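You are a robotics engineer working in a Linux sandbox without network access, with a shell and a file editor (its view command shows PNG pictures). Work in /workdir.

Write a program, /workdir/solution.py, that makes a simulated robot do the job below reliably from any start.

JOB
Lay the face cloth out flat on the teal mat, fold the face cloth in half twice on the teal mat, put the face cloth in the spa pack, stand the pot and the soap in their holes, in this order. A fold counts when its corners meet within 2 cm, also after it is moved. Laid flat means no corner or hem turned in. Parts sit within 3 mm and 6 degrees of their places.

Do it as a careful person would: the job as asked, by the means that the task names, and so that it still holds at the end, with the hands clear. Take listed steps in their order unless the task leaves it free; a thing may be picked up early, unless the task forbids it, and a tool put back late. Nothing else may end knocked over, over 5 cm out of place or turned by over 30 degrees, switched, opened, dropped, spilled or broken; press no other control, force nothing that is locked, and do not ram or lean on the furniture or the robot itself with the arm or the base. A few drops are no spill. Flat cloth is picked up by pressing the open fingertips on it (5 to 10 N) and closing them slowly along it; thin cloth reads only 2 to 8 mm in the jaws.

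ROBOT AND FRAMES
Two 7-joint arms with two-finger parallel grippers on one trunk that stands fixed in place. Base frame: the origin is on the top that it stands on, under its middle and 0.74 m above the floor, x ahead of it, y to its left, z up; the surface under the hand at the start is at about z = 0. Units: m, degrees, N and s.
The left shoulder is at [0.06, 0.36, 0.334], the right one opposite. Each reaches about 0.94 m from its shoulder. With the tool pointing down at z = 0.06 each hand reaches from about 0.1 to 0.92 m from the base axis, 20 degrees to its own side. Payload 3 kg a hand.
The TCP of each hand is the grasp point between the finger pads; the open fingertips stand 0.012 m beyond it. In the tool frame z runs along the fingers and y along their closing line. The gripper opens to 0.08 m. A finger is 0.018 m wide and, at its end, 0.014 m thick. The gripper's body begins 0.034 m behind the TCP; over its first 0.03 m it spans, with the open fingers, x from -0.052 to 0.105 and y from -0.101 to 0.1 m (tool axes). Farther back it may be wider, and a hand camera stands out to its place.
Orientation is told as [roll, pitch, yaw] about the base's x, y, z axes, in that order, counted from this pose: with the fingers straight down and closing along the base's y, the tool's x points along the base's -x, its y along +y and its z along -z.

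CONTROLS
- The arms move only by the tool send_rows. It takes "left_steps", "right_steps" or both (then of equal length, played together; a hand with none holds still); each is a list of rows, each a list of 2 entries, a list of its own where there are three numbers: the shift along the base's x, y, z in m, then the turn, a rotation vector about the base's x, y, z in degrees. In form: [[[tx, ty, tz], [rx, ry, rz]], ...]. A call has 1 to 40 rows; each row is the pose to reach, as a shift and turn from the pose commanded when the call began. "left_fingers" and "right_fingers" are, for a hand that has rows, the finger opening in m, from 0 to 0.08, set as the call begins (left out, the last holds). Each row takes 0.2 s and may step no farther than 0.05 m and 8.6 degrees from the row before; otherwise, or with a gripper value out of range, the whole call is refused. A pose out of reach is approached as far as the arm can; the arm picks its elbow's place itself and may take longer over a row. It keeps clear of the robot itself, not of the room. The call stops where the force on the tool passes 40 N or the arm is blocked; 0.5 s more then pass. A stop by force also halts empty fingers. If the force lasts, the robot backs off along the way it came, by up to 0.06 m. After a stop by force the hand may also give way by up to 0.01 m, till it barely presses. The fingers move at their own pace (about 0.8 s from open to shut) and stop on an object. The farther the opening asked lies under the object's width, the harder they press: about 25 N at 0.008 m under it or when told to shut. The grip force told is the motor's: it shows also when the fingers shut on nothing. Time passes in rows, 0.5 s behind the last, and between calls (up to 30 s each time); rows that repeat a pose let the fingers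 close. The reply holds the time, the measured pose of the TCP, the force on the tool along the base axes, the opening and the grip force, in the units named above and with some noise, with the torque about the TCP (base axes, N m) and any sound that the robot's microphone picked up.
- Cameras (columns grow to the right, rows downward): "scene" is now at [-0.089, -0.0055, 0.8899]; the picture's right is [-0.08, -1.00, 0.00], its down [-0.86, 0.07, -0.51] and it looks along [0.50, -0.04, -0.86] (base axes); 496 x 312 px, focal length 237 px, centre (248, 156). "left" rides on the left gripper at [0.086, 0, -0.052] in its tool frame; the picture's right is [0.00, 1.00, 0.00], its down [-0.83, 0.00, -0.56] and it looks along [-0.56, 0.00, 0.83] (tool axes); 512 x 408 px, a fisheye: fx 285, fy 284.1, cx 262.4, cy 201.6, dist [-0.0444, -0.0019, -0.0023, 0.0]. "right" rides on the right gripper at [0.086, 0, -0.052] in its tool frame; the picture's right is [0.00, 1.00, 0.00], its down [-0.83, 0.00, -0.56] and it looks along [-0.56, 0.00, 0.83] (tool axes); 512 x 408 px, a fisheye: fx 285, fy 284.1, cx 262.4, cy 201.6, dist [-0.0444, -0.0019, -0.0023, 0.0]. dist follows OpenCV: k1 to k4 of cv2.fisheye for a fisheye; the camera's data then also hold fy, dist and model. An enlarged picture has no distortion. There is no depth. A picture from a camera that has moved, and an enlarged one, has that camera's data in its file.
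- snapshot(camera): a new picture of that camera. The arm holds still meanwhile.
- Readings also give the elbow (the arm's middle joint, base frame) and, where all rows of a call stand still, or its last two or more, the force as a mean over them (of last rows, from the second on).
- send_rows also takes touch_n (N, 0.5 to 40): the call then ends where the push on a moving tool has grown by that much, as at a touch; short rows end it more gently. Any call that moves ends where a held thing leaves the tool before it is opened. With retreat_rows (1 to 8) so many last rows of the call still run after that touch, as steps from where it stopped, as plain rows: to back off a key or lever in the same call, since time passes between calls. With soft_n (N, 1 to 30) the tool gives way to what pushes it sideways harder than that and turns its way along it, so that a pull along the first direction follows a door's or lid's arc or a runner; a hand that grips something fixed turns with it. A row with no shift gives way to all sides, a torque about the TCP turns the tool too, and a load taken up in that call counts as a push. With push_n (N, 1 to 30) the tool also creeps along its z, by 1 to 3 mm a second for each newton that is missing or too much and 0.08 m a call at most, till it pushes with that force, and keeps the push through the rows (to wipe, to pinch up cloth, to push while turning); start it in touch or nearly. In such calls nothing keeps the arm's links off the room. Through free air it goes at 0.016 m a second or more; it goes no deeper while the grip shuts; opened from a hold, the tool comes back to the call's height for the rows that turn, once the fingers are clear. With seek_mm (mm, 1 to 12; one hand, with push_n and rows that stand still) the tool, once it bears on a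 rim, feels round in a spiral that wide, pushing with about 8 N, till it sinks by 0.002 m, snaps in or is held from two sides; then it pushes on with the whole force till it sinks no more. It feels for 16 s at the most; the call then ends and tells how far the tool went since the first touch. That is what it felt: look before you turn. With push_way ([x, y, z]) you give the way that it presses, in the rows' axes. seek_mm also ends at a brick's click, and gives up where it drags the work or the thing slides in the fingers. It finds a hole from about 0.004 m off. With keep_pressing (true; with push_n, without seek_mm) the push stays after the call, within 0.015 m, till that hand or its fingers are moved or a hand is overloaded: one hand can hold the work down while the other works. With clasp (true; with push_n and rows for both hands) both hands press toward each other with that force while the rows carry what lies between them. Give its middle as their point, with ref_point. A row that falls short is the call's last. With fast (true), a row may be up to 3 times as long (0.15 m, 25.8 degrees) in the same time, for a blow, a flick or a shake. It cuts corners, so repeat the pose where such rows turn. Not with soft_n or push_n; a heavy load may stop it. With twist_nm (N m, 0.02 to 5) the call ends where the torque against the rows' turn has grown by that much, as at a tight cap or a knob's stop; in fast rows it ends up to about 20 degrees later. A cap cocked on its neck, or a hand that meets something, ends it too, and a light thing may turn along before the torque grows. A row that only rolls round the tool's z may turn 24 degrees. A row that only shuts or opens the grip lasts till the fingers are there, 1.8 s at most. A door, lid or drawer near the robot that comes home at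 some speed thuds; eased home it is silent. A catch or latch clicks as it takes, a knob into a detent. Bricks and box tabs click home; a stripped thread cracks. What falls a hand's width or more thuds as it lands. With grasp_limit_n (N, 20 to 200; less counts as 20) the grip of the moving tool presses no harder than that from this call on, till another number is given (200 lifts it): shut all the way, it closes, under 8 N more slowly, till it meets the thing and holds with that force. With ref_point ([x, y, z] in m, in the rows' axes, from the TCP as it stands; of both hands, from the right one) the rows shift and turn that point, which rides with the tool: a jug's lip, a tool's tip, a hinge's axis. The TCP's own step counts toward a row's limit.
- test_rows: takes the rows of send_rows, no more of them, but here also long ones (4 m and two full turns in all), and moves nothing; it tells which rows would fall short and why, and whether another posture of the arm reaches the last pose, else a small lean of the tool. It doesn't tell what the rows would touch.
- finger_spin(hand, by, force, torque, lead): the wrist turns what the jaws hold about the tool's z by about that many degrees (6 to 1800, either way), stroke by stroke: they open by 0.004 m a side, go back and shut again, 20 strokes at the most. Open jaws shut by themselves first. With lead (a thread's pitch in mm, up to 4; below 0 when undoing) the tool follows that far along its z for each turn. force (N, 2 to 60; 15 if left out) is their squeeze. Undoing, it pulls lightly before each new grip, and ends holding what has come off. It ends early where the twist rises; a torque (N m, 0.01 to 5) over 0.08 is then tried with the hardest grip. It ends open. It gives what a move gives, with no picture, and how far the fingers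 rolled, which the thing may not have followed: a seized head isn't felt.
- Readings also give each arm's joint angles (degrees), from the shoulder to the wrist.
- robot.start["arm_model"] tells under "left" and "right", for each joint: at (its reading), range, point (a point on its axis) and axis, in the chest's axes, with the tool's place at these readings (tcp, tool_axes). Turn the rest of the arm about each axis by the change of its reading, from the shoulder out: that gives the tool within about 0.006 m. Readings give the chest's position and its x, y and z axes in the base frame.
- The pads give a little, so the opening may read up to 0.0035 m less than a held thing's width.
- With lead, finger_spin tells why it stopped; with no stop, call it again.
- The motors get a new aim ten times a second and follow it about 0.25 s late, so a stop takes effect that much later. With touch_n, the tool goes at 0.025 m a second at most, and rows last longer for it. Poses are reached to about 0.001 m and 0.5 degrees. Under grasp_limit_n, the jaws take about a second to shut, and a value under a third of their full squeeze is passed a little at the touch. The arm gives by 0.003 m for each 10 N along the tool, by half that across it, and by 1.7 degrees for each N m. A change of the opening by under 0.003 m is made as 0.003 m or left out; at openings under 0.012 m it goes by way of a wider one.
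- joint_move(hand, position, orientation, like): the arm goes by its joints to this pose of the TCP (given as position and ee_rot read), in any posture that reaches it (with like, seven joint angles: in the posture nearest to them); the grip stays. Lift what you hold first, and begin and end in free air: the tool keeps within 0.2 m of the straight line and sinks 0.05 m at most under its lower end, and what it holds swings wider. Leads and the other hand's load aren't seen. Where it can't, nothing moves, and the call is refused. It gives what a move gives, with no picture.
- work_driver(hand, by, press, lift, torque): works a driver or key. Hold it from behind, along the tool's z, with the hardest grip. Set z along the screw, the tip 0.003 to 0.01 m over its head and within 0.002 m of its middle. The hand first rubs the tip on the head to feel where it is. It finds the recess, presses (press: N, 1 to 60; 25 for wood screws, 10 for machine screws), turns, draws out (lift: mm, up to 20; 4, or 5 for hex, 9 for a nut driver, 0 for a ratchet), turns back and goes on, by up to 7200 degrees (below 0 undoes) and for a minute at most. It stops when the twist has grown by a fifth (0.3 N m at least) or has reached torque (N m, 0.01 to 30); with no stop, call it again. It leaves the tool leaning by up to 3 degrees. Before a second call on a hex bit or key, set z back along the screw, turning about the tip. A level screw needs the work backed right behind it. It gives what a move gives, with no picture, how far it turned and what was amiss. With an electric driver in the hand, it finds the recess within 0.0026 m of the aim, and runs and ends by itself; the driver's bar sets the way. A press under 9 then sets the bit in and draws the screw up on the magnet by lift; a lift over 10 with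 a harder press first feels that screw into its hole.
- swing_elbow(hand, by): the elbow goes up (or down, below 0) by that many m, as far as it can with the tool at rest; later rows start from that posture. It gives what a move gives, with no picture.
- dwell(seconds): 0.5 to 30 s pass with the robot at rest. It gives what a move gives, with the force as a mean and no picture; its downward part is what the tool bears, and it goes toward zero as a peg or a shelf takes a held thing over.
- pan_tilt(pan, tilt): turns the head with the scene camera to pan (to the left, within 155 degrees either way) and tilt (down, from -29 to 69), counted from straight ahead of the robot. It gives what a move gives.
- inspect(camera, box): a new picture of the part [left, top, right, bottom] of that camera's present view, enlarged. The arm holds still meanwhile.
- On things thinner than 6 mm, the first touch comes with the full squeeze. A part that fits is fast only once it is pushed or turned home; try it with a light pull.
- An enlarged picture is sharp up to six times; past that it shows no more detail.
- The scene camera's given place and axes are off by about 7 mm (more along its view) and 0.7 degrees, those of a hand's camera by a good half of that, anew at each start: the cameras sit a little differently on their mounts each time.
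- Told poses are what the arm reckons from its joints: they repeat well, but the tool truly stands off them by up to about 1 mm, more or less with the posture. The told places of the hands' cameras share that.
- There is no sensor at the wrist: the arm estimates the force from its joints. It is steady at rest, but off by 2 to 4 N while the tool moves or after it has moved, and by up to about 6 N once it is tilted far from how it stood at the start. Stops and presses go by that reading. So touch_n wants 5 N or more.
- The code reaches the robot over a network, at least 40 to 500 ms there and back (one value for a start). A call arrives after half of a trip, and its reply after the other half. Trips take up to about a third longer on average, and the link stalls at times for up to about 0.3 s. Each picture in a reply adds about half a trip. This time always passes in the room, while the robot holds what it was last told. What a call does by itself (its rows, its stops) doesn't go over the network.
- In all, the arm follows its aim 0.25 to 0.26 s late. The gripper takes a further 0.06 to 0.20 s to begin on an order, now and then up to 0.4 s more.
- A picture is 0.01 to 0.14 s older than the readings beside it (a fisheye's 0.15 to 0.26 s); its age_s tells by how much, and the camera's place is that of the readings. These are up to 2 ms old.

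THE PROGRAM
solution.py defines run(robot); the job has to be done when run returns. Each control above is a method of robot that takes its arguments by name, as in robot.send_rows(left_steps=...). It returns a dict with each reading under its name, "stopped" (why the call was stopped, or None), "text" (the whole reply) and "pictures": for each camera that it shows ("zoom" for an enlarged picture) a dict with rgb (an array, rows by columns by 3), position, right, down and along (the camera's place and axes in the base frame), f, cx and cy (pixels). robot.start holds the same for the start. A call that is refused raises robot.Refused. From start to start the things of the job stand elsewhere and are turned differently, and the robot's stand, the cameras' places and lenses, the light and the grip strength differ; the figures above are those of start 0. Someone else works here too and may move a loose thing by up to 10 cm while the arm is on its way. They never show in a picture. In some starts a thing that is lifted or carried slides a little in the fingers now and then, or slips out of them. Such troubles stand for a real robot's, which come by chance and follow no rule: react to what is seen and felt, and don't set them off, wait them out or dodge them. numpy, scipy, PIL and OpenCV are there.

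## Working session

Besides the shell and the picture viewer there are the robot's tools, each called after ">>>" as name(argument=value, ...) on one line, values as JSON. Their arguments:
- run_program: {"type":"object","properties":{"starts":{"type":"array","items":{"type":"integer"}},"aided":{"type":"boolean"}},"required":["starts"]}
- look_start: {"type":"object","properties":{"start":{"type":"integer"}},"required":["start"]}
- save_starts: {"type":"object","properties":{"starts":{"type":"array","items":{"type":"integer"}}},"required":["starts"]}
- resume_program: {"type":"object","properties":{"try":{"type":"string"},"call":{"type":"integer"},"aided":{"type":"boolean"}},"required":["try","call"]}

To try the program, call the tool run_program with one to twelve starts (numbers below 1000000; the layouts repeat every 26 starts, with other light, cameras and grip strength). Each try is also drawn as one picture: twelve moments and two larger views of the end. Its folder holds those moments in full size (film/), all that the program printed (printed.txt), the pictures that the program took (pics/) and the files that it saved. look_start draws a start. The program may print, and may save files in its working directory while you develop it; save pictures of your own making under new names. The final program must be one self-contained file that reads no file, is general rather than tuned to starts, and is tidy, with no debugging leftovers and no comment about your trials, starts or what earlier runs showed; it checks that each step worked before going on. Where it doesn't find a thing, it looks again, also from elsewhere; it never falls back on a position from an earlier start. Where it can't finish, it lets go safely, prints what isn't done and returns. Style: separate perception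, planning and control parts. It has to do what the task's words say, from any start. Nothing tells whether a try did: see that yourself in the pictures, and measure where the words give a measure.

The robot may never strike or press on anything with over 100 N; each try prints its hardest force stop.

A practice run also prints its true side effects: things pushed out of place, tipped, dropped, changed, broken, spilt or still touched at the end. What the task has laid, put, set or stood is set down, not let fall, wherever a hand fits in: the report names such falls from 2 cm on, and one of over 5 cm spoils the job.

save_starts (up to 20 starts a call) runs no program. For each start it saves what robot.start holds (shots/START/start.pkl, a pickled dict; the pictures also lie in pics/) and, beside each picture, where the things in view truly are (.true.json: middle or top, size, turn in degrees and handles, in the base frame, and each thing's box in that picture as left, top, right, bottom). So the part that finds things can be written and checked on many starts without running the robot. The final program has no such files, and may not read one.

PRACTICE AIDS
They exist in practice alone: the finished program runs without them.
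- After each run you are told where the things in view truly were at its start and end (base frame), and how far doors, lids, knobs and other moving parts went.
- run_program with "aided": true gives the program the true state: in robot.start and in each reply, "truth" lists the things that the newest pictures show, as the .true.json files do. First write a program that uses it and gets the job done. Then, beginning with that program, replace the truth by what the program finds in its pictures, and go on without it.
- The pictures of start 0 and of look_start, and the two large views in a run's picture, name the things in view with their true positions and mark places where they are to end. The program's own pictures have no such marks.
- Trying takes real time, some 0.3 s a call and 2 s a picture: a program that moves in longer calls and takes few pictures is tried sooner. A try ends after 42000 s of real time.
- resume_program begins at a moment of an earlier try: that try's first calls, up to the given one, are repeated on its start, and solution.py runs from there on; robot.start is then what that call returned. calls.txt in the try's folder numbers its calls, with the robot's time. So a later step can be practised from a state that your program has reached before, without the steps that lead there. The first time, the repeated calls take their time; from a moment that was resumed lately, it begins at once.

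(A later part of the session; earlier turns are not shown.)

```bash
cd /workdir; cat src/parts/e_arms.py; cat src/xcommon.py; cat src/parts/z_dev.py
```

```text
# ======================================================================================
# Control
# ======================================================================================

class Arms:
    """The robot, led by paths."""

    def __init__(self, robot):
        self.robot, self.state = robot, dict(robot.start)
        self.cameras = {name: Camera() for name in ('scene', *HANDS)}
        self.at_rest = True

    def call(self, control, **arguments):
        try:
            reply = getattr(self.robot, control)(**arguments)
        except self.robot.Refused as refusal:
            raise Setback(f'{control} was refused: {refusal}') from refusal
        self.state.update(reply)
        return reply

    def pose(self, hand):
        position, (roll, pitch, yaw) = np.array(self.state[f'{hand}_position']), self.state[f'{hand}_ee_rot']
        return np.array([*position, natural_yaw(hand, position[:2], yaw), pitch, roll])

    def where(self, hands):
        return {hand: self.pose(hand) for hand in hands}

    def width(self, hand):
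        return self.state[f'{hand}_width']

    def holds(self, hand):
        return self.width(hand) > 0.0018 and self.state[f'{hand}_grip_force'] > 4

    def look(self, camera):
        """A picture, taken once the arms have come to rest."""
        if not self.at_rest:
            self.call('dwell', seconds=0.5)
            self.at_rest = True
        picture = self.call('snapshot', camera=camera)['pictures'][camera]
        return View(picture, self.cameras[camera], orientation(self.pose(camera)) if camera in HANDS else None)

    def enlarge(self, hand, view, points):
        """A sharper picture of the part of the hand's present view that shows the points."""
        pixels = np.clip(view.project(points), 0, np.array(view.rgb.shape[1::-1]) - 1).astype(int)
        box = [*pixels.min(0).tolist(), *pixels.max(0).tolist()]
        return View(self.call('inspect', camera=hand, box=box)['pictures']['zoom'], view.camera, view.wrist)

    def fill_in(self, path, step, turn):
        path = [{hand: np.array([*each[:3], natural_yaw(hand, each[:2], each[3]), *each[4:]])
                 for hand, each in waypoint.items()} for waypoint in path]
        return interpolate([self.where(path[0]), *path], step, turn)

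    def can_follow(self, path):
        rows = as_rows(self.fill_in(path, 0.15, 40)[:40], self.where(path[0]))
        return 'fall short' not in self.call('test_rows', **rows)['text']

    def send(self, waypoints, opening=None, **options):
        """One call's worth of waypoints; tells whether the call ended early, at a touch that was asked for."""
        rows = as_rows(waypoints, self.where(waypoints[0]))
        fingers = {} if opening is None else {f'{hand}_fingers': float(opening) for hand in waypoints[0]}
        self.at_rest = False
        reason = self.call('send_rows', **rows, **fingers, **options)['stopped']
        if reason and ('left the tool' in reason or not {'touch_n', 'seek_mm'} & set(options)):
            raise Setback(reason)
        return bool(reason)

    def move(self, path, step=0.04, opening=None, **options):
        """Follow the path; tells whether a touch ended the move."""
        waypoints = self.fill_in(path, step, 8)
        for first in range(0, len(waypoints), 40):
            batch = waypoints[first:first + 40]
            if self.send(batch, None if first else opening, **options):
                return True
            if any(length((self.pose(hand) - goal)[:3]) > 0.012 for hand, goal in batch[-1].items()):
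                raise Setback('a pose is out of reach')
        return False

    def stay(self, hands, rows=1, opening=None, **options):
        return self.send([self.where(hands)] * rows, opening, **options)

    def route(self, goal):
        return [at_least(self.where(goal), SAFE_HEIGHT), at_least(goal, SAFE_HEIGHT), goal]

    def carry(self, path, step=0.04):
        """Follow the path with something in every hand that moves."""
        self.move(path, step)
        if not all(map(self.holds, path[0])):
            raise Setback('the fingers lost their hold')

    def unwind(self, hand):
        """Park the hand with the arm in a posture like its first one."""
        with suppress(Setback):
            self.move([at_least(self.where([hand]), 0.2)])
        x, y, z, yaw, pitch, roll = PARKED[hand].tolist()
        self.at_rest = False
        self.call('joint_move', hand=hand, position=[x, y, z], orientation=[roll, pitch, yaw],
                  like=list(self.robot.start[f'{hand}_joint angles']))

    def travel(self, goal, opening=None):
        """Go there by way of a safe height; an arm that gets stuck sets out again from a better posture."""
        try:
            self.move(self.route(goal), 0.045, opening)
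        except Setback:
            for hand in goal:
                self.unwind(hand)
            self.move(self.route(goal), 0.045, opening)

    def park(self, hands=HANDS):
        away = {hand: PARKED[hand] for hand in hands if length((self.pose(hand) - PARKED[hand])[:3]) > 0.02}
        if away:
            self.travel(away)

    def make_way_for(self, hands):
        self.park([hand for hand in HANDS if hand not in hands])

    def visit(self, hand, goal, opening=None):
        """One hand goes there, with the other one out of its way."""
        self.make_way_for([hand])
        self.travel({hand: goal}, opening)

    def feel_down(self, hands, floor):
        """Go straight down till the hands touch something or reach the floor; tells whether they touched."""
        return self.move([at_height(self.where(hands), floor)], 0.01, touch_n=6)

    def shift(self, hands, by, step=0.02, opening=None):
        self.move([{hand: each + (*by, 0, 0, 0) for hand, each in self.where(hands).items()}], step, opening)

    def rise(self, hands, by):
        self.shift(hands, (0, 0, by))

    def gather(self, hands, push):
        """Press the open fingertips on the cloth below and close them along it."""
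        self.feel_down(hands, FINGERTIP + 0.003)
        for _ in range(4):
            before = self.where(hands)
            self.stay(hands, 3, push_n=push)
            if all(before[hand][2] - self.pose(hand)[2] < 0.004 for hand in hands):
                break
        if any(self.pose(hand)[2] > FINGERTIP + 0.027 for hand in hands):
            raise Setback('something hard is under the fingers')
        self.stay(hands, 1, 0, push_n=push)
        stalled = [hand for hand in hands if self.state[f'{hand}_grip_force'] < 12]
        if stalled:
            self.rise(stalled, 0.002)
            self.stay(stalled, 2, 0)

    def pinch(self, grip, opening, push=8, least=0.0025, inward=None):
        """Pinch up that much cloth. Given a point to move towards, a hand that misses tries again, wider."""
        self.travel(at_height(grip, 0.065), opening)
        hands = list(grip)
        for retries in range(0 if inward is None else 2, -1, -1):
            self.gather(hands, push)
            hands = [hand for hand in hands if self.width(hand) < least]
            if not hands:
                return
            self.stay(hands, 1, opening)
            self.rise(hands, 0.025)
            if retries:
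                opening += 0.012
                self.move([{hand: each + (*direction(inward - each[:2]) * 0.011, 0, 0, 0, 0)
                            for hand, each in self.where(hands).items()}], opening=opening)
        self.stay(list(grip), 1, opening)
        raise Setback('the fingers caught too little of the cloth')

    def unpinch(self, hand, opening, shift, push=7):
        """Press the held cloth down and spread it again with the opening fingers, moving on by the shift."""
        self.stay([hand], 1, push_n=push)
        here = self.pose(hand)
        self.send(solo(hand, *[here + (*shift * share, 0, 0, 0, 0) for share in (0, 0.33, 0.67, 1, 1)]), opening, push_n=push)
        self.rise([hand], 0.04)


class Lookout:
    """Takes the cameras to where they can find and measure things."""

    def __init__(self, arms):
        self.arms = arms
        self.mat = None
        self.last_seen = {}

    def wide_views(self):
        """Views of the table from one place after another."""
        yield self.arms.look('scene')
        self.arms.park()
        yield self.arms.look('scene')
        for hand, places in (('left', ((0.42, 0.30), (0.52, 0.50), (0.50, 0.0))), ('right', ((0.42, -0.33),))):
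            for place in places:
                self.arms.visit(hand, overhead(np.array(place), 0.33, 0))
                yield self.arms.look(hand)

    def locate(self, name, spot, measure):
        """Measure the thing where it was last seen, else wherever a wide view spots it."""
        for guess in itertools.chain([self.last_seen.get(name)], map(spot, self.wide_views())):
            found = None if guess is None else measure(guess)
            if found is not None:
                self.last_seen[name] = found
                return found
        raise Setback(f'the {name} is nowhere to be seen')

    def above(self, point, z=0.25):
        hand = 'left' if point[1] > self.mat.centre[1] - 0.15 else 'right'
        self.arms.visit(hand, overhead(point, z, 0 if hand == 'left' else 90))
        return self.arms.look(hand)

    def both_above(self, point, yaw=90, pitch=0):
        self.arms.travel({hand: pose(point + Y * side * 0.145, 0.29, -side * yaw, pitch)
                          for hand, side in zip(HANDS, (1, -1))})
        return [self.arms.look(hand) for hand in HANDS]

    def survey(self):
        """Find the mat, and by its edges how the hands' cameras sit."""
        def measure(mat):
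            views = self.both_above(mat.centre + X * 0.06, 0, 15)
            views += self.both_above(mat.centre, 90) + self.both_above(mat.centre, 170)
            return calibrate(views, mat)

        self.mat = self.locate('mat', find_mat, measure)

    @staticmethod
    def home_in(guess, look, spot):
        """Look at the guess till what is spotted lies there; gives its frame, or None, and the last view."""
        for _ in range(3):
            view = look(guess.centre)
            found = spot(view, guess.centre)
            if found is None or length(found.centre - guess.centre) < 0.04:
                return found, view
            guess = found
        return None, view

    def pack(self):
        def measure(guess):
            pack, view = self.home_in(guess, self.above, lambda view, _: find_pack(view))
            return pack and fit_pack(view, pack)

        return self.locate('pack', find_pack, measure)

    def tray(self):
        """The tray's frame, and the cloth's outline if it lies in there. From afar, the cloth marks the tray."""
        cloth = None

        def spot(view):
            outline = find_cloth([view], TRAY_RIM / 2)
            return outline and outline.box

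        def measure(guess):
            nonlocal cloth
            tray, view = self.home_in(guess, self.above, find_tray)
            cloth = tray and cloth_in_tray(view, tray)
            return tray

        return self.locate('tray', spot, measure), cloth

    def cloth(self, near):
        """The cloth's outline, and the views that it comes from."""
        views = self.both_above(near)
        seen = find_cloth(views, LAYER)
        if seen is None or length(seen.box.centre - near) > 0.15:
            views = []
            for view in self.wide_views():
                seen = find_cloth([view], 3 * LAYER)
                if seen is not None:
                    views = [self.above(seen.box.centre, 0.3)]
                    break
        outline = views and find_cloth(views, LAYER - 0.001, Grid.around(seen.box.centre, 0.26, 0.001))
        if not outline:
            raise Setback('the cloth is nowhere to be seen')
        return outline, views

    def stack(self, near, yaw, layers):
        """The folded cloth, from straight above."""
        for _ in range(3):
            self.arms.visit('left', overhead(near + X * 0.01, 0.19, -170, 20))
            stack = Stack.seen([self.arms.look('left')], near, yaw, layers)
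            if stack is None:
                break
            if length(stack.frame.centre - near) < 0.04:
                return stack
            near = stack.frame.centre
        raise Setback('the folded cloth is not where it was left')

    def corners(self, stack, side):
        """Sharp views of the stack's corner on that side: from above, then from outside."""
        frame, outward, views = stack.frame, np.array([1, side]), []
        patch = raised(frame.world(stack.tip(side) - outward * 0.02 + box_corners((0.08, 0.08))), stack.top / 2)
        for lean in ((0, 0), (0.06, 0.06), (0.085, -0.02), (-0.02, 0.085)):
            place = frame.world(stack.tip(side) + outward * (np.array(lean) - 0.005))
            self.arms.visit('left', overhead(place, 0.15, -90, 20))
            views.append(self.arms.enlarge('left', self.arms.look('left'), patch))
        return views

    def close_up(self, point, yaw):
        self.arms.visit('left', overhead(point, SAFE_HEIGHT, yaw))
        return self.arms.look('left')

    def hole(self, pack, part):
        """The pack's frame as it best tells the part's hole."""
        view = self.close_up(pack.world(part.hole), seating_yaw(pack, part))
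        return fit_hole(view, pack, part) or pack

    def part(self, part):
        """Where the part stands, from two views that also tell the height of its foot."""
        def spot(view, _=None):
            return spot_part(view, part, part.height)

        def look(point, aside=-0.06):
            hand = 'left' if length(point - SHOULDER['left']) > 0.24 else 'right'
            yaw = heading(point - SHOULDER[hand])
            self.arms.visit(hand, overhead(point + unit(yaw + 90) * aside, 0.15, yaw))
            return self.arms.look(hand)

        def measure(guess):
            guess, view = self.home_in(guess, look, spot)
            if guess is None:
                return None
            views = [view, look(guess.centre, 0.06)]
            starts = [spot_part(view, part, z + part.height) for z in (0, HOLE_FLOOR, INSERT_TOP)]
            fits = [fit_part(views, part, start or guess, lift=True) for start in starts]
            frame, share = max(fits, key=lambda fit: fit[1])
            return frame if share > 0.45 else None

        return self.locate(part.name, spot, measure)

    def held(self, hand, part):
        """Where the part sits in the hand, from the grasp point, along and across the jaws."""
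        x, y, z, yaw = self.arms.pose(hand)[:4]
        jaws = Frame(np.array([x, y]), yaw)
        frame, share = fit_part([self.arms.look(hand)], part, Frame(jaws.centre, yaw + 90, z - GRIP_HEIGHT), True)
        return jaws.local(frame.centre) if share > 0.5 else None


# ---- experiment helpers ----
def own():
    t = true('face cloth')
    if not t: raise Setback('no truth')
    return np.array(t['own_corners'])
def offsets(frame, side):
    q = own()[DEV['layers']]; d = (q[:, :2] - q[1, :2]) @ frame.axes.T * (1, -side)
    return q, d, max(length(a - b) for a in d for b in d)
def log_square(tag, frame, side):
    q, d, S = offsets(frame, side)
    say('LAY %-7s top %2d at %s x %s u %s z %s S %d' % (tag, true('face cloth')['top_z'] * 1000, mm(frame.local(q[1, :2]) * (1, -side)), mm(d[:, 0]), mm(d[:, 1]), mm(q[:, 2]), round(S * 1000)))
    return S
def log_strip(tag, frame, side):
    br, tr, tl, bl = own()[DEV['order']][:, :2]; M = frame.axes; e = {1: M @ (bl - tl), -1: M @ (br - tr)}
    say('STR %-22s %s top %2d side %d bottom %s moving %s still %s' % (tag, ''.join(map(str, DEV['order'])), true('face cloth')['top_z'] * 1000, side, mm(frame.local((bl + br) / 2) * (1, side)), mm(e[side] * (1, side)), mm(e[-side] * (1, side))))
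    return e[side] * (1, side), e[-side] * (1, side)
def note_class(way):
    c = own(); d = (c[:, :2] - c[:, :2].mean(0)) * way; f = lambda a, b: int(np.argmax(d @ (a, b)))
    order = DEV['order'] = [f(-1, -1), f(1, -1), f(1, 1), f(-1, 1)]; name = ''.join(map(str, order))
    return name, (1 if name in ('1230', '3012', '3210', '1032') else -1), skew(c[:, :2])


# ---- development wrapper (not part of the program) ----
import os, pickle, time, traceback
DEV = dict(n=0, rec=[], tag='', truth={}, log=open('log.txt', 'w'), arms=None, start=int(os.getcwd().split('start')[-1]))
def say(*a):
    t = DEV['arms'].state['t'] if DEV['arms'] else 0
    DEV['log'].write(f"{DEV['n']:4d} {t:6.1f} " + ' '.join(str(x) for x in a) + '\n'); DEV['log'].flush()
def mm(v): return np.round(np.asarray(v, float) * 1000).astype(int).tolist()
def true(name, key='centre'): return next((t for t in DEV['truth'] if t['name'] == name and key in t), None)
def cloth_truth():
    t = true('face cloth')
    if not t: return ''
    c = np.array(t['own_corners']); xy = c[:, :2]
    far = max(length(a - b) for a in xy for b in xy)
    if t['lies_open'] > 0.65: d = 'sides %s mid %s' % (mm([length(xy[i] - xy[i - 1]) for i in range(4)]), mm(xy.mean(0)))
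    elif far > 0.1: d = 'c0-c3 %s c1-c2 %s' % (mm(c[0] - c[3]), mm(c[1] - c[2]))
    else: d = 'x %s y %s z %s SPREAD %d' % (mm(xy[:, 0] - xy[:, 0].mean()), mm(xy[:, 1] - xy[:, 1].mean()), mm(c[:, 2]), round(far * 1000))
    return 'TRUE open %.2f top %d %s' % (t['lies_open'], t['top_z'] * 1000, d)
_call = Arms.call
def call(self, control, **kw):
    DEV['arms'] = self; DEV['n'] += 1
    r = _call(self, control, **kw)
    if r.get('pictures'):
        DEV['truth'] = r.get('truth') or []
        cam = kw.get('camera')
        DEV['rec'].append(dict(n=DEV['n'], t=self.state['t'], control=control, camera=cam, tag=DEV['tag'], truth=DEV['truth'], width=self.width('left'),
                               pose=self.pose(cam) if cam in HANDS else None))
    for l in r['text'].split('\n'):
        if l and not l.startswith(('t:', 'left_', 'right_', 'left j', 'right j', 'chest', 'head', 'truth', 'stops so far', 'every row')) and 'changed by as much' not in l and control not in ('snapshot', 'inspect'):
            say('   TXT', control, l[:170])
    return r
Arms.call = call
_init = Setback.__init__
def _sinit(self, *a): _init(self, *a); say('SETBACK', *a)
Setback.__init__ = _sinit
def dump():
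    pickle.dump(dict(rec=DEV['rec'], notes=DEV.get('notes', []), cams={k: (c.cast, c.mount) for k, c in DEV['arms'].cameras.items()}), open('rec.pkl', 'wb'))
def wrap(cls, name, after=None, tag=False):
    f = getattr(cls, name)
    def g(self, *a, **k):
        if tag: DEV['tag'] = name; say('>>', name)
        r = f(self, *a, **k)
        if after:
            try: after(self, r, *a, **k)
            except Setback: raise
            except Exception: say('DEVERR', traceback.format_exc())
        return r
    setattr(cls, name, g)
def fr(f): return '%s %.1f z%.1f' % (np.round(f.centre * 1000, 1).tolist(), f.yaw, f.z * 1000)
def tr(name):
    t = true(name); return 'TRUE %s %s tilt %s foot %s' % (mm(t['centre'][:2]), t['yaw'], t['tilt'], t['foot_top_z'][0]) if t else ''
FULL = {'pot': 'night cream pot', 'soap': 'boxed soap'}
def zoom(view, cam, point, half):
    px = view.project(raised(point + box_corners((2 * half, 2 * half)), 0.012)); lo, hi = px.min(0), px.max(0)
    box = [int(max(lo[0], 0)), int(max(lo[1], 0)), int(min(hi[0], 511)), int(min(hi[1], 407))]
    if box[2] - box[0] > 20 and box[3] - box[1] > 20: DEV['arms'].call('inspect', camera=cam, box=box)
def stack_text(s):
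    return 'size %s area %.3f ledge x+ %s y- %s y+ %s' % (mm(s.outline.size), s.outline.area / 0.09, mm(s.ledge(0, 1, np.linspace(-.06, -.02, 9))), mm(s.ledge(1, -1, np.linspace(0.02, .06, 9))), mm(s.ledge(1, 1, np.linspace(0.02, .06, 9))))
def after_cloth(self, r, *a):
    o = r[0]
    say('cloth area %.3f' % (o.area / 0.09), 'corners', [(mm(c.point), round(c.angle)) for c in o.corners], 'flat' if flat_corners(o) is not None else '', cloth_truth()); dump()
def after_stack(self, s, near, yaw, layers):
    say('stack', layers, stack_text(s), cloth_truth()); zoom(s.views[0], 'left', s.frame.centre, 0.10); dump()
def after_fold1(self, s, *a):
    say('RES fold1', stack_text(s), 'w', mm([s.extent(0, 1, l) + s.extent(0, -1, l) for l in (0.12, -0.12)]), cloth_truth())
def after_pinch(self, r, grip, *a, **k):
    say('pinch', *['%s %s w%.1f g%.0f' % (h[0], mm(self.pose(h)[:3]), self.width(h) * 1000, self.state[h + '_grip_force']) for h in grip])
wrap(Lookout, 'survey', lambda s, r: say('mat', fr(s.mat), true('teal mat', 'top')), True)
wrap(Lookout, 'pack', lambda s, r: say('pack', fr(r), tr('spa pack')))
wrap(Lookout, 'hole', lambda s, r, p, part: say('hole', fr(r), 'same' if r is p else '', tr('spa pack')))
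wrap(Lookout, 'tray', lambda s, r: say('tray', fr(r[0]), bool(r[1]), tr('face cloth tray')))
wrap(Lookout, 'part', lambda s, r, p: say(p.name, fr(r), tr(FULL[p.name])))
wrap(Lookout, 'held', lambda s, r, h, p: say('held', None if r is None else np.round(r * 1000, 1), 'tcp', np.round(s.arms.pose(h)[:4] * [1000, 1000, 1000, 1], 1).tolist(), tr(FULL[p.name])))
def after_corners(self, r, stack, side):
    hands = {"left": side}
    DEV.setdefault('notes', []).append(dict(n=DEV['n'], kind='corners', count=len(r), centre=stack.frame.centre, yaw=stack.frame.yaw, top=stack.top, hands=dict(hands), tips={h: stack.frame.world(stack.tip(s)) for h, s in hands.items()}, order=DEV.get('order'), layers=DEV.get('layers'))); dump()
wrap(Lookout, 'corners', after_corners)
wrap(Lookout, 'cloth', after_cloth); wrap(Lookout, 'stack', after_stack); wrap(Arms, 'pinch', after_pinch)
wrap(Arms, 'feel_down', lambda s, r, hands, floor: DEV['tag'] in ('insert', 'is_seated', 'pick') and say('felt', r, round(s.pose(hands[0])[2] * 1000, 1), 'torque', s.state[hands[0] + '_torque']))
wrap(Arms, 'gather', lambda s, r, hands, p: say('gather', *['%s %s w%.1f g%.0f' % (h[0], mm(s.pose(h)[:3]), s.width(h) * 1000, s.state[h + '_grip_force']) for h in hands]))
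wrap(Arms, 'carry', lambda s, r, path, *a: say('carried', *['%s w%.1f g%.0f' % (h[0], s.width(h) * 1000, s.state[h + '_grip_force']) for h in path[0]]))
for _n in ('lay_from_tray', 'lay_again', 'draw_out', 'drape', 'restore_tray'): wrap(ClothWork, _n, None, True)
wrap(ClothWork, 'stretch', lambda s, r, w: say('stretched', mm(r)))
wrap(ClothWork, 'flatten', lambda s, r, *a, **k: say('RES flat', cloth_truth()))
wrap(ClothWork, 'fold_once', None, True); wrap(ClothWork, 'see_strip', after_fold1)
wrap(ClothWork, 'fold_twice', lambda s, r, *a, **k: say('RES fold2', stack_text(r), cloth_truth()), True)
wrap(ClothWork, 'stow', lambda s, r, *a: say('RES stow', stack_text(r), 'off', mm(r.frame.centre - s.pack.world(BAY)), "yaw %.0f" % (nearest_turn(r.frame.yaw - s.pack.yaw, 0, 90)), tr("spa pack"), cloth_truth()), True)
wrap(PartWork, 'set_on_mat', None, True); wrap(PartWork, 'rub_in', lambda s, r: say('rubbed')); wrap(Arms, 'unwind', None, True); wrap(PartWork, 'pick', None, True); wrap(PartWork, 'insert', None, True)
def after_seated(s, r):
    t, p = true(FULL[s.part.name]), true('spa pack')
    say('RES seated', s.part.name, r, tr(FULL[s.part.name]), t and p and np.round((Frame(np.array(p['centre'][:2]), p['yaw']).local(t['centre'][:2]) - s.part.hole) * 1000, 1)); dump()
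wrap(PartWork, 'is_seated', after_seated, True)
_run = run
def run(robot):
    t0 = time.time()
    try: _run(robot)
    except Exception: say('ERROR', traceback.format_exc()); raise
    finally:
        say('END real %d s' % (time.time() - t0))
        if DEV['arms']: dump()
```

```bash
cd /workdir; nproc; grep END runs/035_start*/log.txt; grep END runs/034_start*/log.txt; ls -la --time-style=full-iso runs/035_start156 runs/035_start168 | head -40; cat src/parts/b_see.py
```

```text
2
runs/035_start156/log.txt: 179  316.3 END real 1864 s
runs/035_start157/log.txt: 143  238.0 END real 1441 s
runs/035_start158/log.txt: 170  275.8 END real 1681 s
runs/035_start159/log.txt: 155  284.8 END real 1815 s
runs/035_start160/log.txt: 194  378.5 END real 2159 s
runs/035_start161/log.txt: 176  336.8 END real 1915 s
runs/035_start162/log.txt: 150  283.6 END real 1992 s
runs/035_start163/log.txt: 166  331.6 END real 2077 s
runs/035_start164/log.txt: 123  234.0 END real 1259 s
runs/035_start165/log.txt: 160  328.3 END real 2074 s
runs/035_start166/log.txt: 186  339.1 END real 2041 s
runs/035_start168/log.txt: 171  255.8 END real 1569 s
runs/034_start130/log.txt: 210  347.1 END real 3026 s
runs/034_start131/log.txt: 222  357.1 END real 3215 s
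runs/034_start132/log.txt: 219  354.3 END real 3179 s
runs/034_start133/log.txt: 218  431.7 END real 3647 s
runs/034_start134/log.txt: 269  547.8 END real 4765 s
runs/034_start135/log.txt: 222  338.7 END real 3135 s
runs/034_start136/log.txt: 245  459.9 END real 4274 s
runs/034_start137/log.txt: 198  325.4 END real 2903 s
runs/034_start138/log.txt: 140  219.2 END real 2248 s
runs/034_start139/log.txt: 215  350.3 END real 3092 s
runs/034_start140/log.txt: 182  281.2 END real 2567 s
runs/034_start142/log.txt: 214  338.8 END real 2957 s
runs/035_start156:
total 1896
drwxr-xr-x   4 agent agent    4096 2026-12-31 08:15:12.228729284 +0000 .
drwxr-xr-x 212 agent agent   12288 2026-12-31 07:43:45.832814000 +0000 ..
-rw-r--r--   1 agent agent    3588 1970-01-01 00:00:00.000000000 +0000 calls.txt
drwxr-xr-x   2 agent agent    4096 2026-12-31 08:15:12.152729288 +0000 film
-rw-r--r--   1 agent agent 1741148 1970-01-01 00:00:00.000000000 +0000 film.png
-rw-r--r--   1 agent agent    4390 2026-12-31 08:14:48.860730334 +0000 log.txt
drwxr-xr-x   2 agent agent    4096 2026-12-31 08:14:40.253714622 +0000 pics
-rw-r--r--   1 agent agent       0 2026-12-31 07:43:43.874207697 +0000 printed.txt
-rw-r--r--   1 agent agent   68587 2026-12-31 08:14:48.868730333 +0000 rec.pkl
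-rw-r--r--   1 agent agent   86044 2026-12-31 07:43:43.323423230 +0000 solution.py

runs/035_start168:
total 1872
drwxr-xr-x   4 agent agent    4096 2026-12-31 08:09:23.588744941 +0000 .
drwxr-xr-x 212 agent agent   12288 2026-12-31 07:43:45.832814000 +0000 ..
-rw-r--r--   1 agent agent    3401 1970-01-01 00:00:00.000000000 +0000 calls.txt
drwxr-xr-x   2 agent agent    4096 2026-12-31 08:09:23.540744944 +0000 film
-rw-r--r--   1 agent agent 1722277 1970-01-01 00:00:00.000000000 +0000 film.png
-rw-r--r--   1 agent agent    3983 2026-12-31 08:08:57.444746115 +0000 log.txt
drwxr-xr-x   2 agent agent    4096 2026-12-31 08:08:51.419344563 +0000 pics
-rw-r--r--   1 agent agent       0 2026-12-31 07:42:47.264816630 +0000 printed.txt
-rw-r--r--   1 agent agent   68716 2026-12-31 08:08:57.450174633 +0000 rec.pkl
-rw-r--r--   1 agent agent   86044 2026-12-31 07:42:46.702190822 +0000 solution.py

# ======================================================================================
# Perception
# ======================================================================================

@dataclass
class Camera:
    """What has been learnt about a camera: its colour cast and its shift and turn on its mount."""
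    cast: np.ndarray = None
    mount: np.ndarray = field(default_factory=lambda: np.zeros(6))


class Grid:
    """A level raster over the table; columns run along x and rows along y."""

    def __init__(self, xs, ys, cell):
        self.cell = cell
        self.xy = np.stack(np.meshgrid(np.arange(*xs, cell), np.arange(*ys, cell)), -1)

    @classmethod
    def around(cls, centre, half, cell):
        return cls(centre[0] + np.array([-half, half]), centre[1] + np.array([-half, half]), cell)

    def world(self, pixels):
        return self.xy[0, 0] + np.asarray(pixels, float) * self.cell

    def blobs(self, mask, least_area):
        """The outlines (counter-clockwise) and areas of the mask's patches, the largest first."""
        contours = cv2.findContours(mask.astype(np.uint8), cv2.RETR_EXTERNAL, cv2.CHAIN_APPROX_NONE)[0]
        found = [(self.world(c[::-1, 0]), cv2.contourArea(c) * self.cell ** 2) for c in contours]
        return sorted((blob for blob in found if blob[1] >= least_area), key=lambda blob: -blob[1])


TABLE = Grid(*WORKSPACE, 0.002)


class View:
    """One picture, with the means to look up what it shows at points of the base frame."""

    def __init__(self, picture, camera, wrist=None):
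        self.picture, self.camera, self.wrist = picture, camera, wrist
        self.rgb = np.asarray(picture['rgb'], np.float32)
        if camera.cast is None:
            camera.cast = self.colour_cast()

    def pose(self, mount=None):
        """The camera's place and its axes (as rows), put right for how it sits on its mount."""
        mount = self.camera.mount if mount is None else mount
        place = np.array(self.picture['position'], float)
        axes = np.array([self.picture[name] for name in ('right', 'down', 'along')], float)
        if self.wrist is None:
            return place, axes
        return place + self.wrist.apply(mount[:3]), Rotation.from_rotvec(self.wrist.apply(mount[3:])).apply(axes)

    @property
    def place(self):
        return self.pose()[0]

    def project(self, points):
        place, axes = self.pose()
        x, y, z = np.moveaxis((points - place) @ axes.T, -1, 0)
        lens = self.picture
        if lens.get('model') == 'fisheye':
            radius = np.hypot(x, y) + 1e-12
            angle = np.arctan2(radius, z)
            scale = angle * (1 + sum(k * angle ** (2 * i + 2) for i, k in enumerate(lens['dist']))) / radius
        else:
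            scale = 1 / np.maximum(z, 1e-6)
        return np.stack([lens['cx'] + lens['f'] * x * scale, lens['cy'] + lens.get('fy', lens['f']) * y * scale], -1)

    def sees(self, points):
        """Which points lie in the picture and clear of the hand's own fingers."""
        pixels = self.project(points)
        seen = ((pixels > 2) & (pixels < np.array(self.rgb.shape[1::-1]) - 2)).all(-1)
        if self.wrist is not None:
            rays = (points - self.place) @ self.wrist.as_matrix()
            seen &= rays[..., 0] < -1.15 * rays[..., 2]
            if self.picture.get('model') == 'fisheye':
                seen &= np.linalg.norm(pixels - (self.picture['cx'], self.picture['cy']), axis=-1) < 270
        return seen

    def sample(self, image, points):
        pixels = self.project(points) - 0.5
        return map_coordinates(image, [pixels[..., 1], pixels[..., 0]], order=1, mode='nearest')

    @cached_property
    def logs(self):
        return np.log(cv2.GaussianBlur(self.rgb, (0, 0), 0.7) + 8)

    def colour_cast(self):
        """The tint of the grey table top."""
        points = raised(TABLE.xy[::4, ::4].reshape(-1, 2), 0)
        points = points[self.sees(points)]
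        logs = np.stack([self.sample(self.logs[..., i], points) for i in range(3)], -1)
        tints = (logs[:, [0, 2]] - logs[:, [1]])[(logs[:, 1] > np.log(70)) & (logs.max(1) < np.log(255))]
        cast = np.zeros(2)
        for radius in (0.2, 0.12, 0.06):
            near = tints[np.linalg.norm(tints - cast, axis=1) < radius]
            cast = np.median(near, 0) if len(near) else cast
        return cast

    @cached_property
    def light(self):
        return self.logs.mean(-1)

    @cached_property
    def red(self):
        return self.logs[..., 0] - self.logs[..., 1] - self.camera.cast[0]

    @cached_property
    def blue(self):
        return self.logs[..., 2] - self.logs[..., 1] - self.camera.cast[1]

    def shows(self, colour, points):
        """Which points show the given colour."""
        red, blue = self.sample(self.red, points), self.sample(self.blue, points)
        tests = {
            'pink': lambda: (red > 0.14) & (blue > -0.12),
            'teal': lambda: (red < -0.16) & (blue > -0.08),
            'green': lambda: (red < -0.04) & (blue < -0.13),
            'yellow': lambda: (red > 0.05) & (blue < -0.4),
            'blue': lambda: (blue > 0.15) & (blue + red > 0.05),
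            'grey': lambda: np.hypot(red, blue) < 0.1,
        }
        return tests[colour]()

    def mask(self, colour, grid, z):
        points = raised(grid.xy, z)
        return self.shows(colour, points) & self.sees(points)

    def steps(self, image, points, normals, reach):
        """How far along each level normal the image falls off most steeply, and by how much."""
        offsets = np.linspace(-reach, reach, 41)
        profiles = self.sample(image, points[:, None] + offsets[None, :, None] * raised(normals, 0)[:, None])
        pixel = np.median(np.linalg.norm(points - self.place, axis=1)) / self.picture['f']
        spread = max(0.8 * pixel / (offsets[1] - offsets[0]), 1.0)
        fall = -gaussian_filter1d(profiles, spread, axis=1, order=1, mode='nearest')
        rows, best = np.arange(len(points)), fall[:, 1:-1].argmax(1) + 1
        before, peak, after = fall[rows, best - 1], fall[rows, best], fall[rows, best + 1]
        fraction = np.clip(0.5 * (before - after) / np.minimum(before - 2 * peak + after, -1e-9), -1, 1)
        strength = np.where((peak >= before) & (peak >= after), peak * spread * 2.5, 0)
        return offsets[best] + fraction * (offsets[1] - offsets[0]), strength


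def tidy(mask, opening=3, closing=3):
    mask = cv2.morphologyEx(mask.astype(np.uint8), cv2.MORPH_OPEN, np.ones((opening, opening), np.uint8))
    return cv2.morphologyEx(mask, cv2.MORPH_CLOSE, np.ones((closing, closing), np.uint8))


# ---- the mat, and the hand cameras by it ----

def find_mat(view):
    for outline, area in TABLE.blobs(tidy(view.mask('teal', TABLE, 0), 5), 0.5 * MAT ** 2):
        frame, size = enclosing_box(outline)
        if np.abs(size - MAT).max() < 0.04:
            return Frame(frame.centre, nearest_turn(frame.yaw, 0, 90))
    return None


def mat_edge_rays(view, mat, reach):
    """Rays to the mat's edge in the camera's axes, and the edge's normals in the mat's axes."""
    local, normals = box_outline((MAT, MAT), margin=0.012, step=0.006)
    points, outward = raised(mat.world(local), 0), normals @ mat.axes
    offsets, strength = view.steps(-view.logs[..., 0], points, outward, reach)
    points = points + raised(outward * offsets[:, None], 0)
    aside = raised(outward * 0.005, 0)
    good = (strength > 0.15) & view.sees(points + aside) & view.shows('teal', points - aside)
    good &= view.shows('grey', points + aside)
    place, axes = view.pose()
    return (points[good] - place) @ axes.T, normals[good]


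def calibrate(views, mat):
    """Fit the mat's place and the cameras' seats to the mat's edges; the cameras are updated."""
    cameras = list({id(view.camera): view.camera for view in views}.values())
    slots = [3 + 6 * [id(camera) for camera in cameras].index(id(view.camera)) for view in views]
    doubt = np.tile([0.004] * 3 + [0.007] * 3, len(cameras))
    state = np.concatenate([mat.centre, [np.radians(mat.yaw)], *[camera.mount for camera in cameras]])
    for reach in (0.02, 0.006, 0.003):
        edges = [mat_edge_rays(view, mat, reach) for view in views]

        def misfit(state):
            frame, misses = Frame(state[:2], np.degrees(state[2])), []
            for view, slot, (rays, normals) in zip(views, slots, edges):
                place, axes = view.pose(state[slot:slot + 6])
                rays = rays @ axes
                hits = place[:2] - rays[:, :2] * place[2] / rays[:, 2:]
                misses.append(((frame.local(hits) * normals).sum(1) - MAT / 2) / 0.0006)
            return np.concatenate(misses + [state[3:] / doubt])

        state = least_squares(misfit, state, loss='soft_l1' if reach > 0.01 else 'cauchy', x_scale=0.005).x
        mat = Frame(state[:2], np.degrees(state[2]))
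        for view, slot in zip(views, slots):
            view.camera.mount = state[slot:slot + 6]
    misses = misfit(state)[:-len(doubt)]
    return mat if np.sum(np.abs(misses) < 2) > 40 * len(views) else None


# ---- rigid things ----

@dataclass
class Edge:
    """The outline of a block or a hole between two heights; its image is high inside and low outside."""
    outline: tuple
    low: float
    high: float
    image: callable
    hollow: bool = False

    def trace(self, view, frame, reach):
        """The outline's points that the view shows: where they belong, their normals, and the rays' ends."""
        local, normals = self.outline
        points, outward = frame.world(local), normals @ frame.axes
        wall_shows = (((view.place[:2] - points) * outward).sum(1) > 0) != self.hollow
        points = raised(points, frame.z + np.where(wall_shows, self.low, self.high))
        offsets, strength = view.steps(self.image(view), points, outward, reach)
        found = strength > max(0.08, 0.3 * np.percentile(strength, 75))
        ends = points[found] + raised(outward * offsets[:, None], 0)[found]
        towards = view.place - ends
        return local[found], normals[found], ends[:, :2], towards[:, :2] / towards[:, 2:]


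def fit_frame(views, frame, edge, reaches, turn=True, lift=False):
    """Move the frame till the edge matches the pictures; gives it and the share of the edge that fits."""
    for reach in reaches:
        local, normals, ends, slopes = map(np.concatenate, zip(*[edge.trace(view, frame, reach) for view in views]))
        if len(local) < 12:
            return frame, 0.0

        def moved(change):
            return Frame(frame.centre + change[:2], frame.yaw + turn * change[2] * 1000, frame.z + lift * change[3])

        def misfit(change):
            seen = moved(change).local(ends + slopes * lift * change[3])
            return np.append(((seen - local) * normals).sum(1) - change[4], change[2:] * (0.01, 0.05, 1 + 3 * lift))

        fit = least_squares(misfit, np.zeros(5), loss='cauchy', f_scale=reach / 5, x_scale=0.001)
        frame = moved(fit.x)
    return frame, float(np.sum(np.abs(fit.fun[:-3]) < 0.0012) / (len(views) * len(edge.outline[0])))


def match_rim(grid, image, size, yaws):
    """The frame in which a rectangle's outline covers the highest mean of the image, and that mean."""
    half = int(length(size) / 2 / grid.cell) + 2
    image = np.pad(image.astype(np.float32), half)
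    outline = box_outline(size, margin=0.012, step=grid.cell)[0]
    best = (None, -np.inf)
    for yaw in yaws:
        stencil = np.zeros((2 * half + 1,) * 2, np.float32)
        columns, rows = np.rint(Frame(np.zeros(2), yaw).world(outline) / grid.cell + half).astype(int).T
        stencil[rows, columns] = 1
        _, score, _, spot = cv2.minMaxLoc(cv2.matchTemplate(image, stencil / stencil.sum(), cv2.TM_CCORR))
        if score > best[1]:
            best = (Frame(grid.world(spot), float(yaw)), score)
    return best


def find_tray(view, near):
    """The tray by its bright rim, headed to the left."""
    grid = Grid.around(near, 0.24, 0.002)
    points = raised(grid.xy, TRAY_RIM - 0.001)
    light = cv2.GaussianBlur(view.sample(view.light, points), (0, 0), 0.8)
    ridge = np.minimum(cv2.morphologyEx(light, cv2.MORPH_TOPHAT, np.ones((7, 7), np.uint8)), 0.2) * view.sees(points)
    frame, score = match_rim(grid, ridge, np.array(TRAY) - 0.004, np.arange(0, 180, 1.5))
    return frame if score > 0.07 else None


def find_pack(view):
    """The pack by its green walls, headed towards its end with the holes."""
    green = view.mask('green', TABLE, PACK_RIM - 0.004).astype(np.float32)
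    frame, score = match_rim(TABLE, cv2.GaussianBlur(green, (0, 0), 1.5), np.array(PACK) - 0.005, range(0, 180, 3))
    if score < 0.3:
        return None
    end = np.array([(x, y) for x in (0.075, 0.128) for y in np.linspace(-0.08, 0.08, 17)])
    teal = [view.shows('teal', raised(frame.world(end * sign), INSERT_TOP)).mean() for sign in (1, -1)]
    return Frame(frame.centre, frame.yaw + 180 * (teal[1] > teal[0])) if max(teal) > 0.25 else None


def hole_edge(part):
    return Edge(part.hole_outline(), HOLE_FLOOR, INSERT_TOP, lambda view: view.light, hollow=True)


def fit_pack(view, pack):
    """The pack's frame from a picture taken above it."""
    rim = Edge(box_outline(PACK, margin=0.01), 0, PACK_RIM, lambda view: -view.blue)
    pack, share = fit_frame([view], pack, rim, (0.012, 0.005, 0.003))
    return pack if share > 0.4 else None


def fit_hole(view, pack, part):
    """The pack's frame, put right so that the part's hole lies where a close picture shows it."""
    pack, share = fit_frame([view], pack, hole_edge(part), (0.007, 0.003, 0.002), turn=not part.is_round)
    return pack if share > 0.6 else None


def spot_part(view, part, z):
    """The part's rough frame, from the patches of its colour taken to lie at that height."""
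    mask = view.mask(part.colour, TABLE, z)
    spread = cv2.dilate(mask.astype(np.uint8), np.ones((int(0.7 * max(part.size) / TABLE.cell),) * 2, np.uint8))
    count, labels = cv2.connectedComponents(spread)
    patches = sorted((TABLE.xy[mask & (labels == label)] for label in range(1, count)), key=len, reverse=True)
    for patch in patches:
        frame, size = enclosing_box(patch)
        if len(patch) * TABLE.cell ** 2 > 0.15 * np.prod(part.size) and size[0] < max(part.size) + 0.05:
            return Frame(frame.centre, frame.yaw - 90, z - part.height)
    return None


def fit_part(views, part, frame, lift=False):
    """The frame of the upright part, and the share of its outline that fits."""
    if part.is_round:
        edge = Edge(part.outline(), part.height - LID, part.height, lambda view: view.blue - 0.5 * view.light)
    else:
        edge = Edge(part.outline(), 0, part.height, lambda view: -view.blue)
    return fit_frame(views, frame, edge, (0.009, 0.005, 0.003, 0.002), not part.is_round, lift)
```

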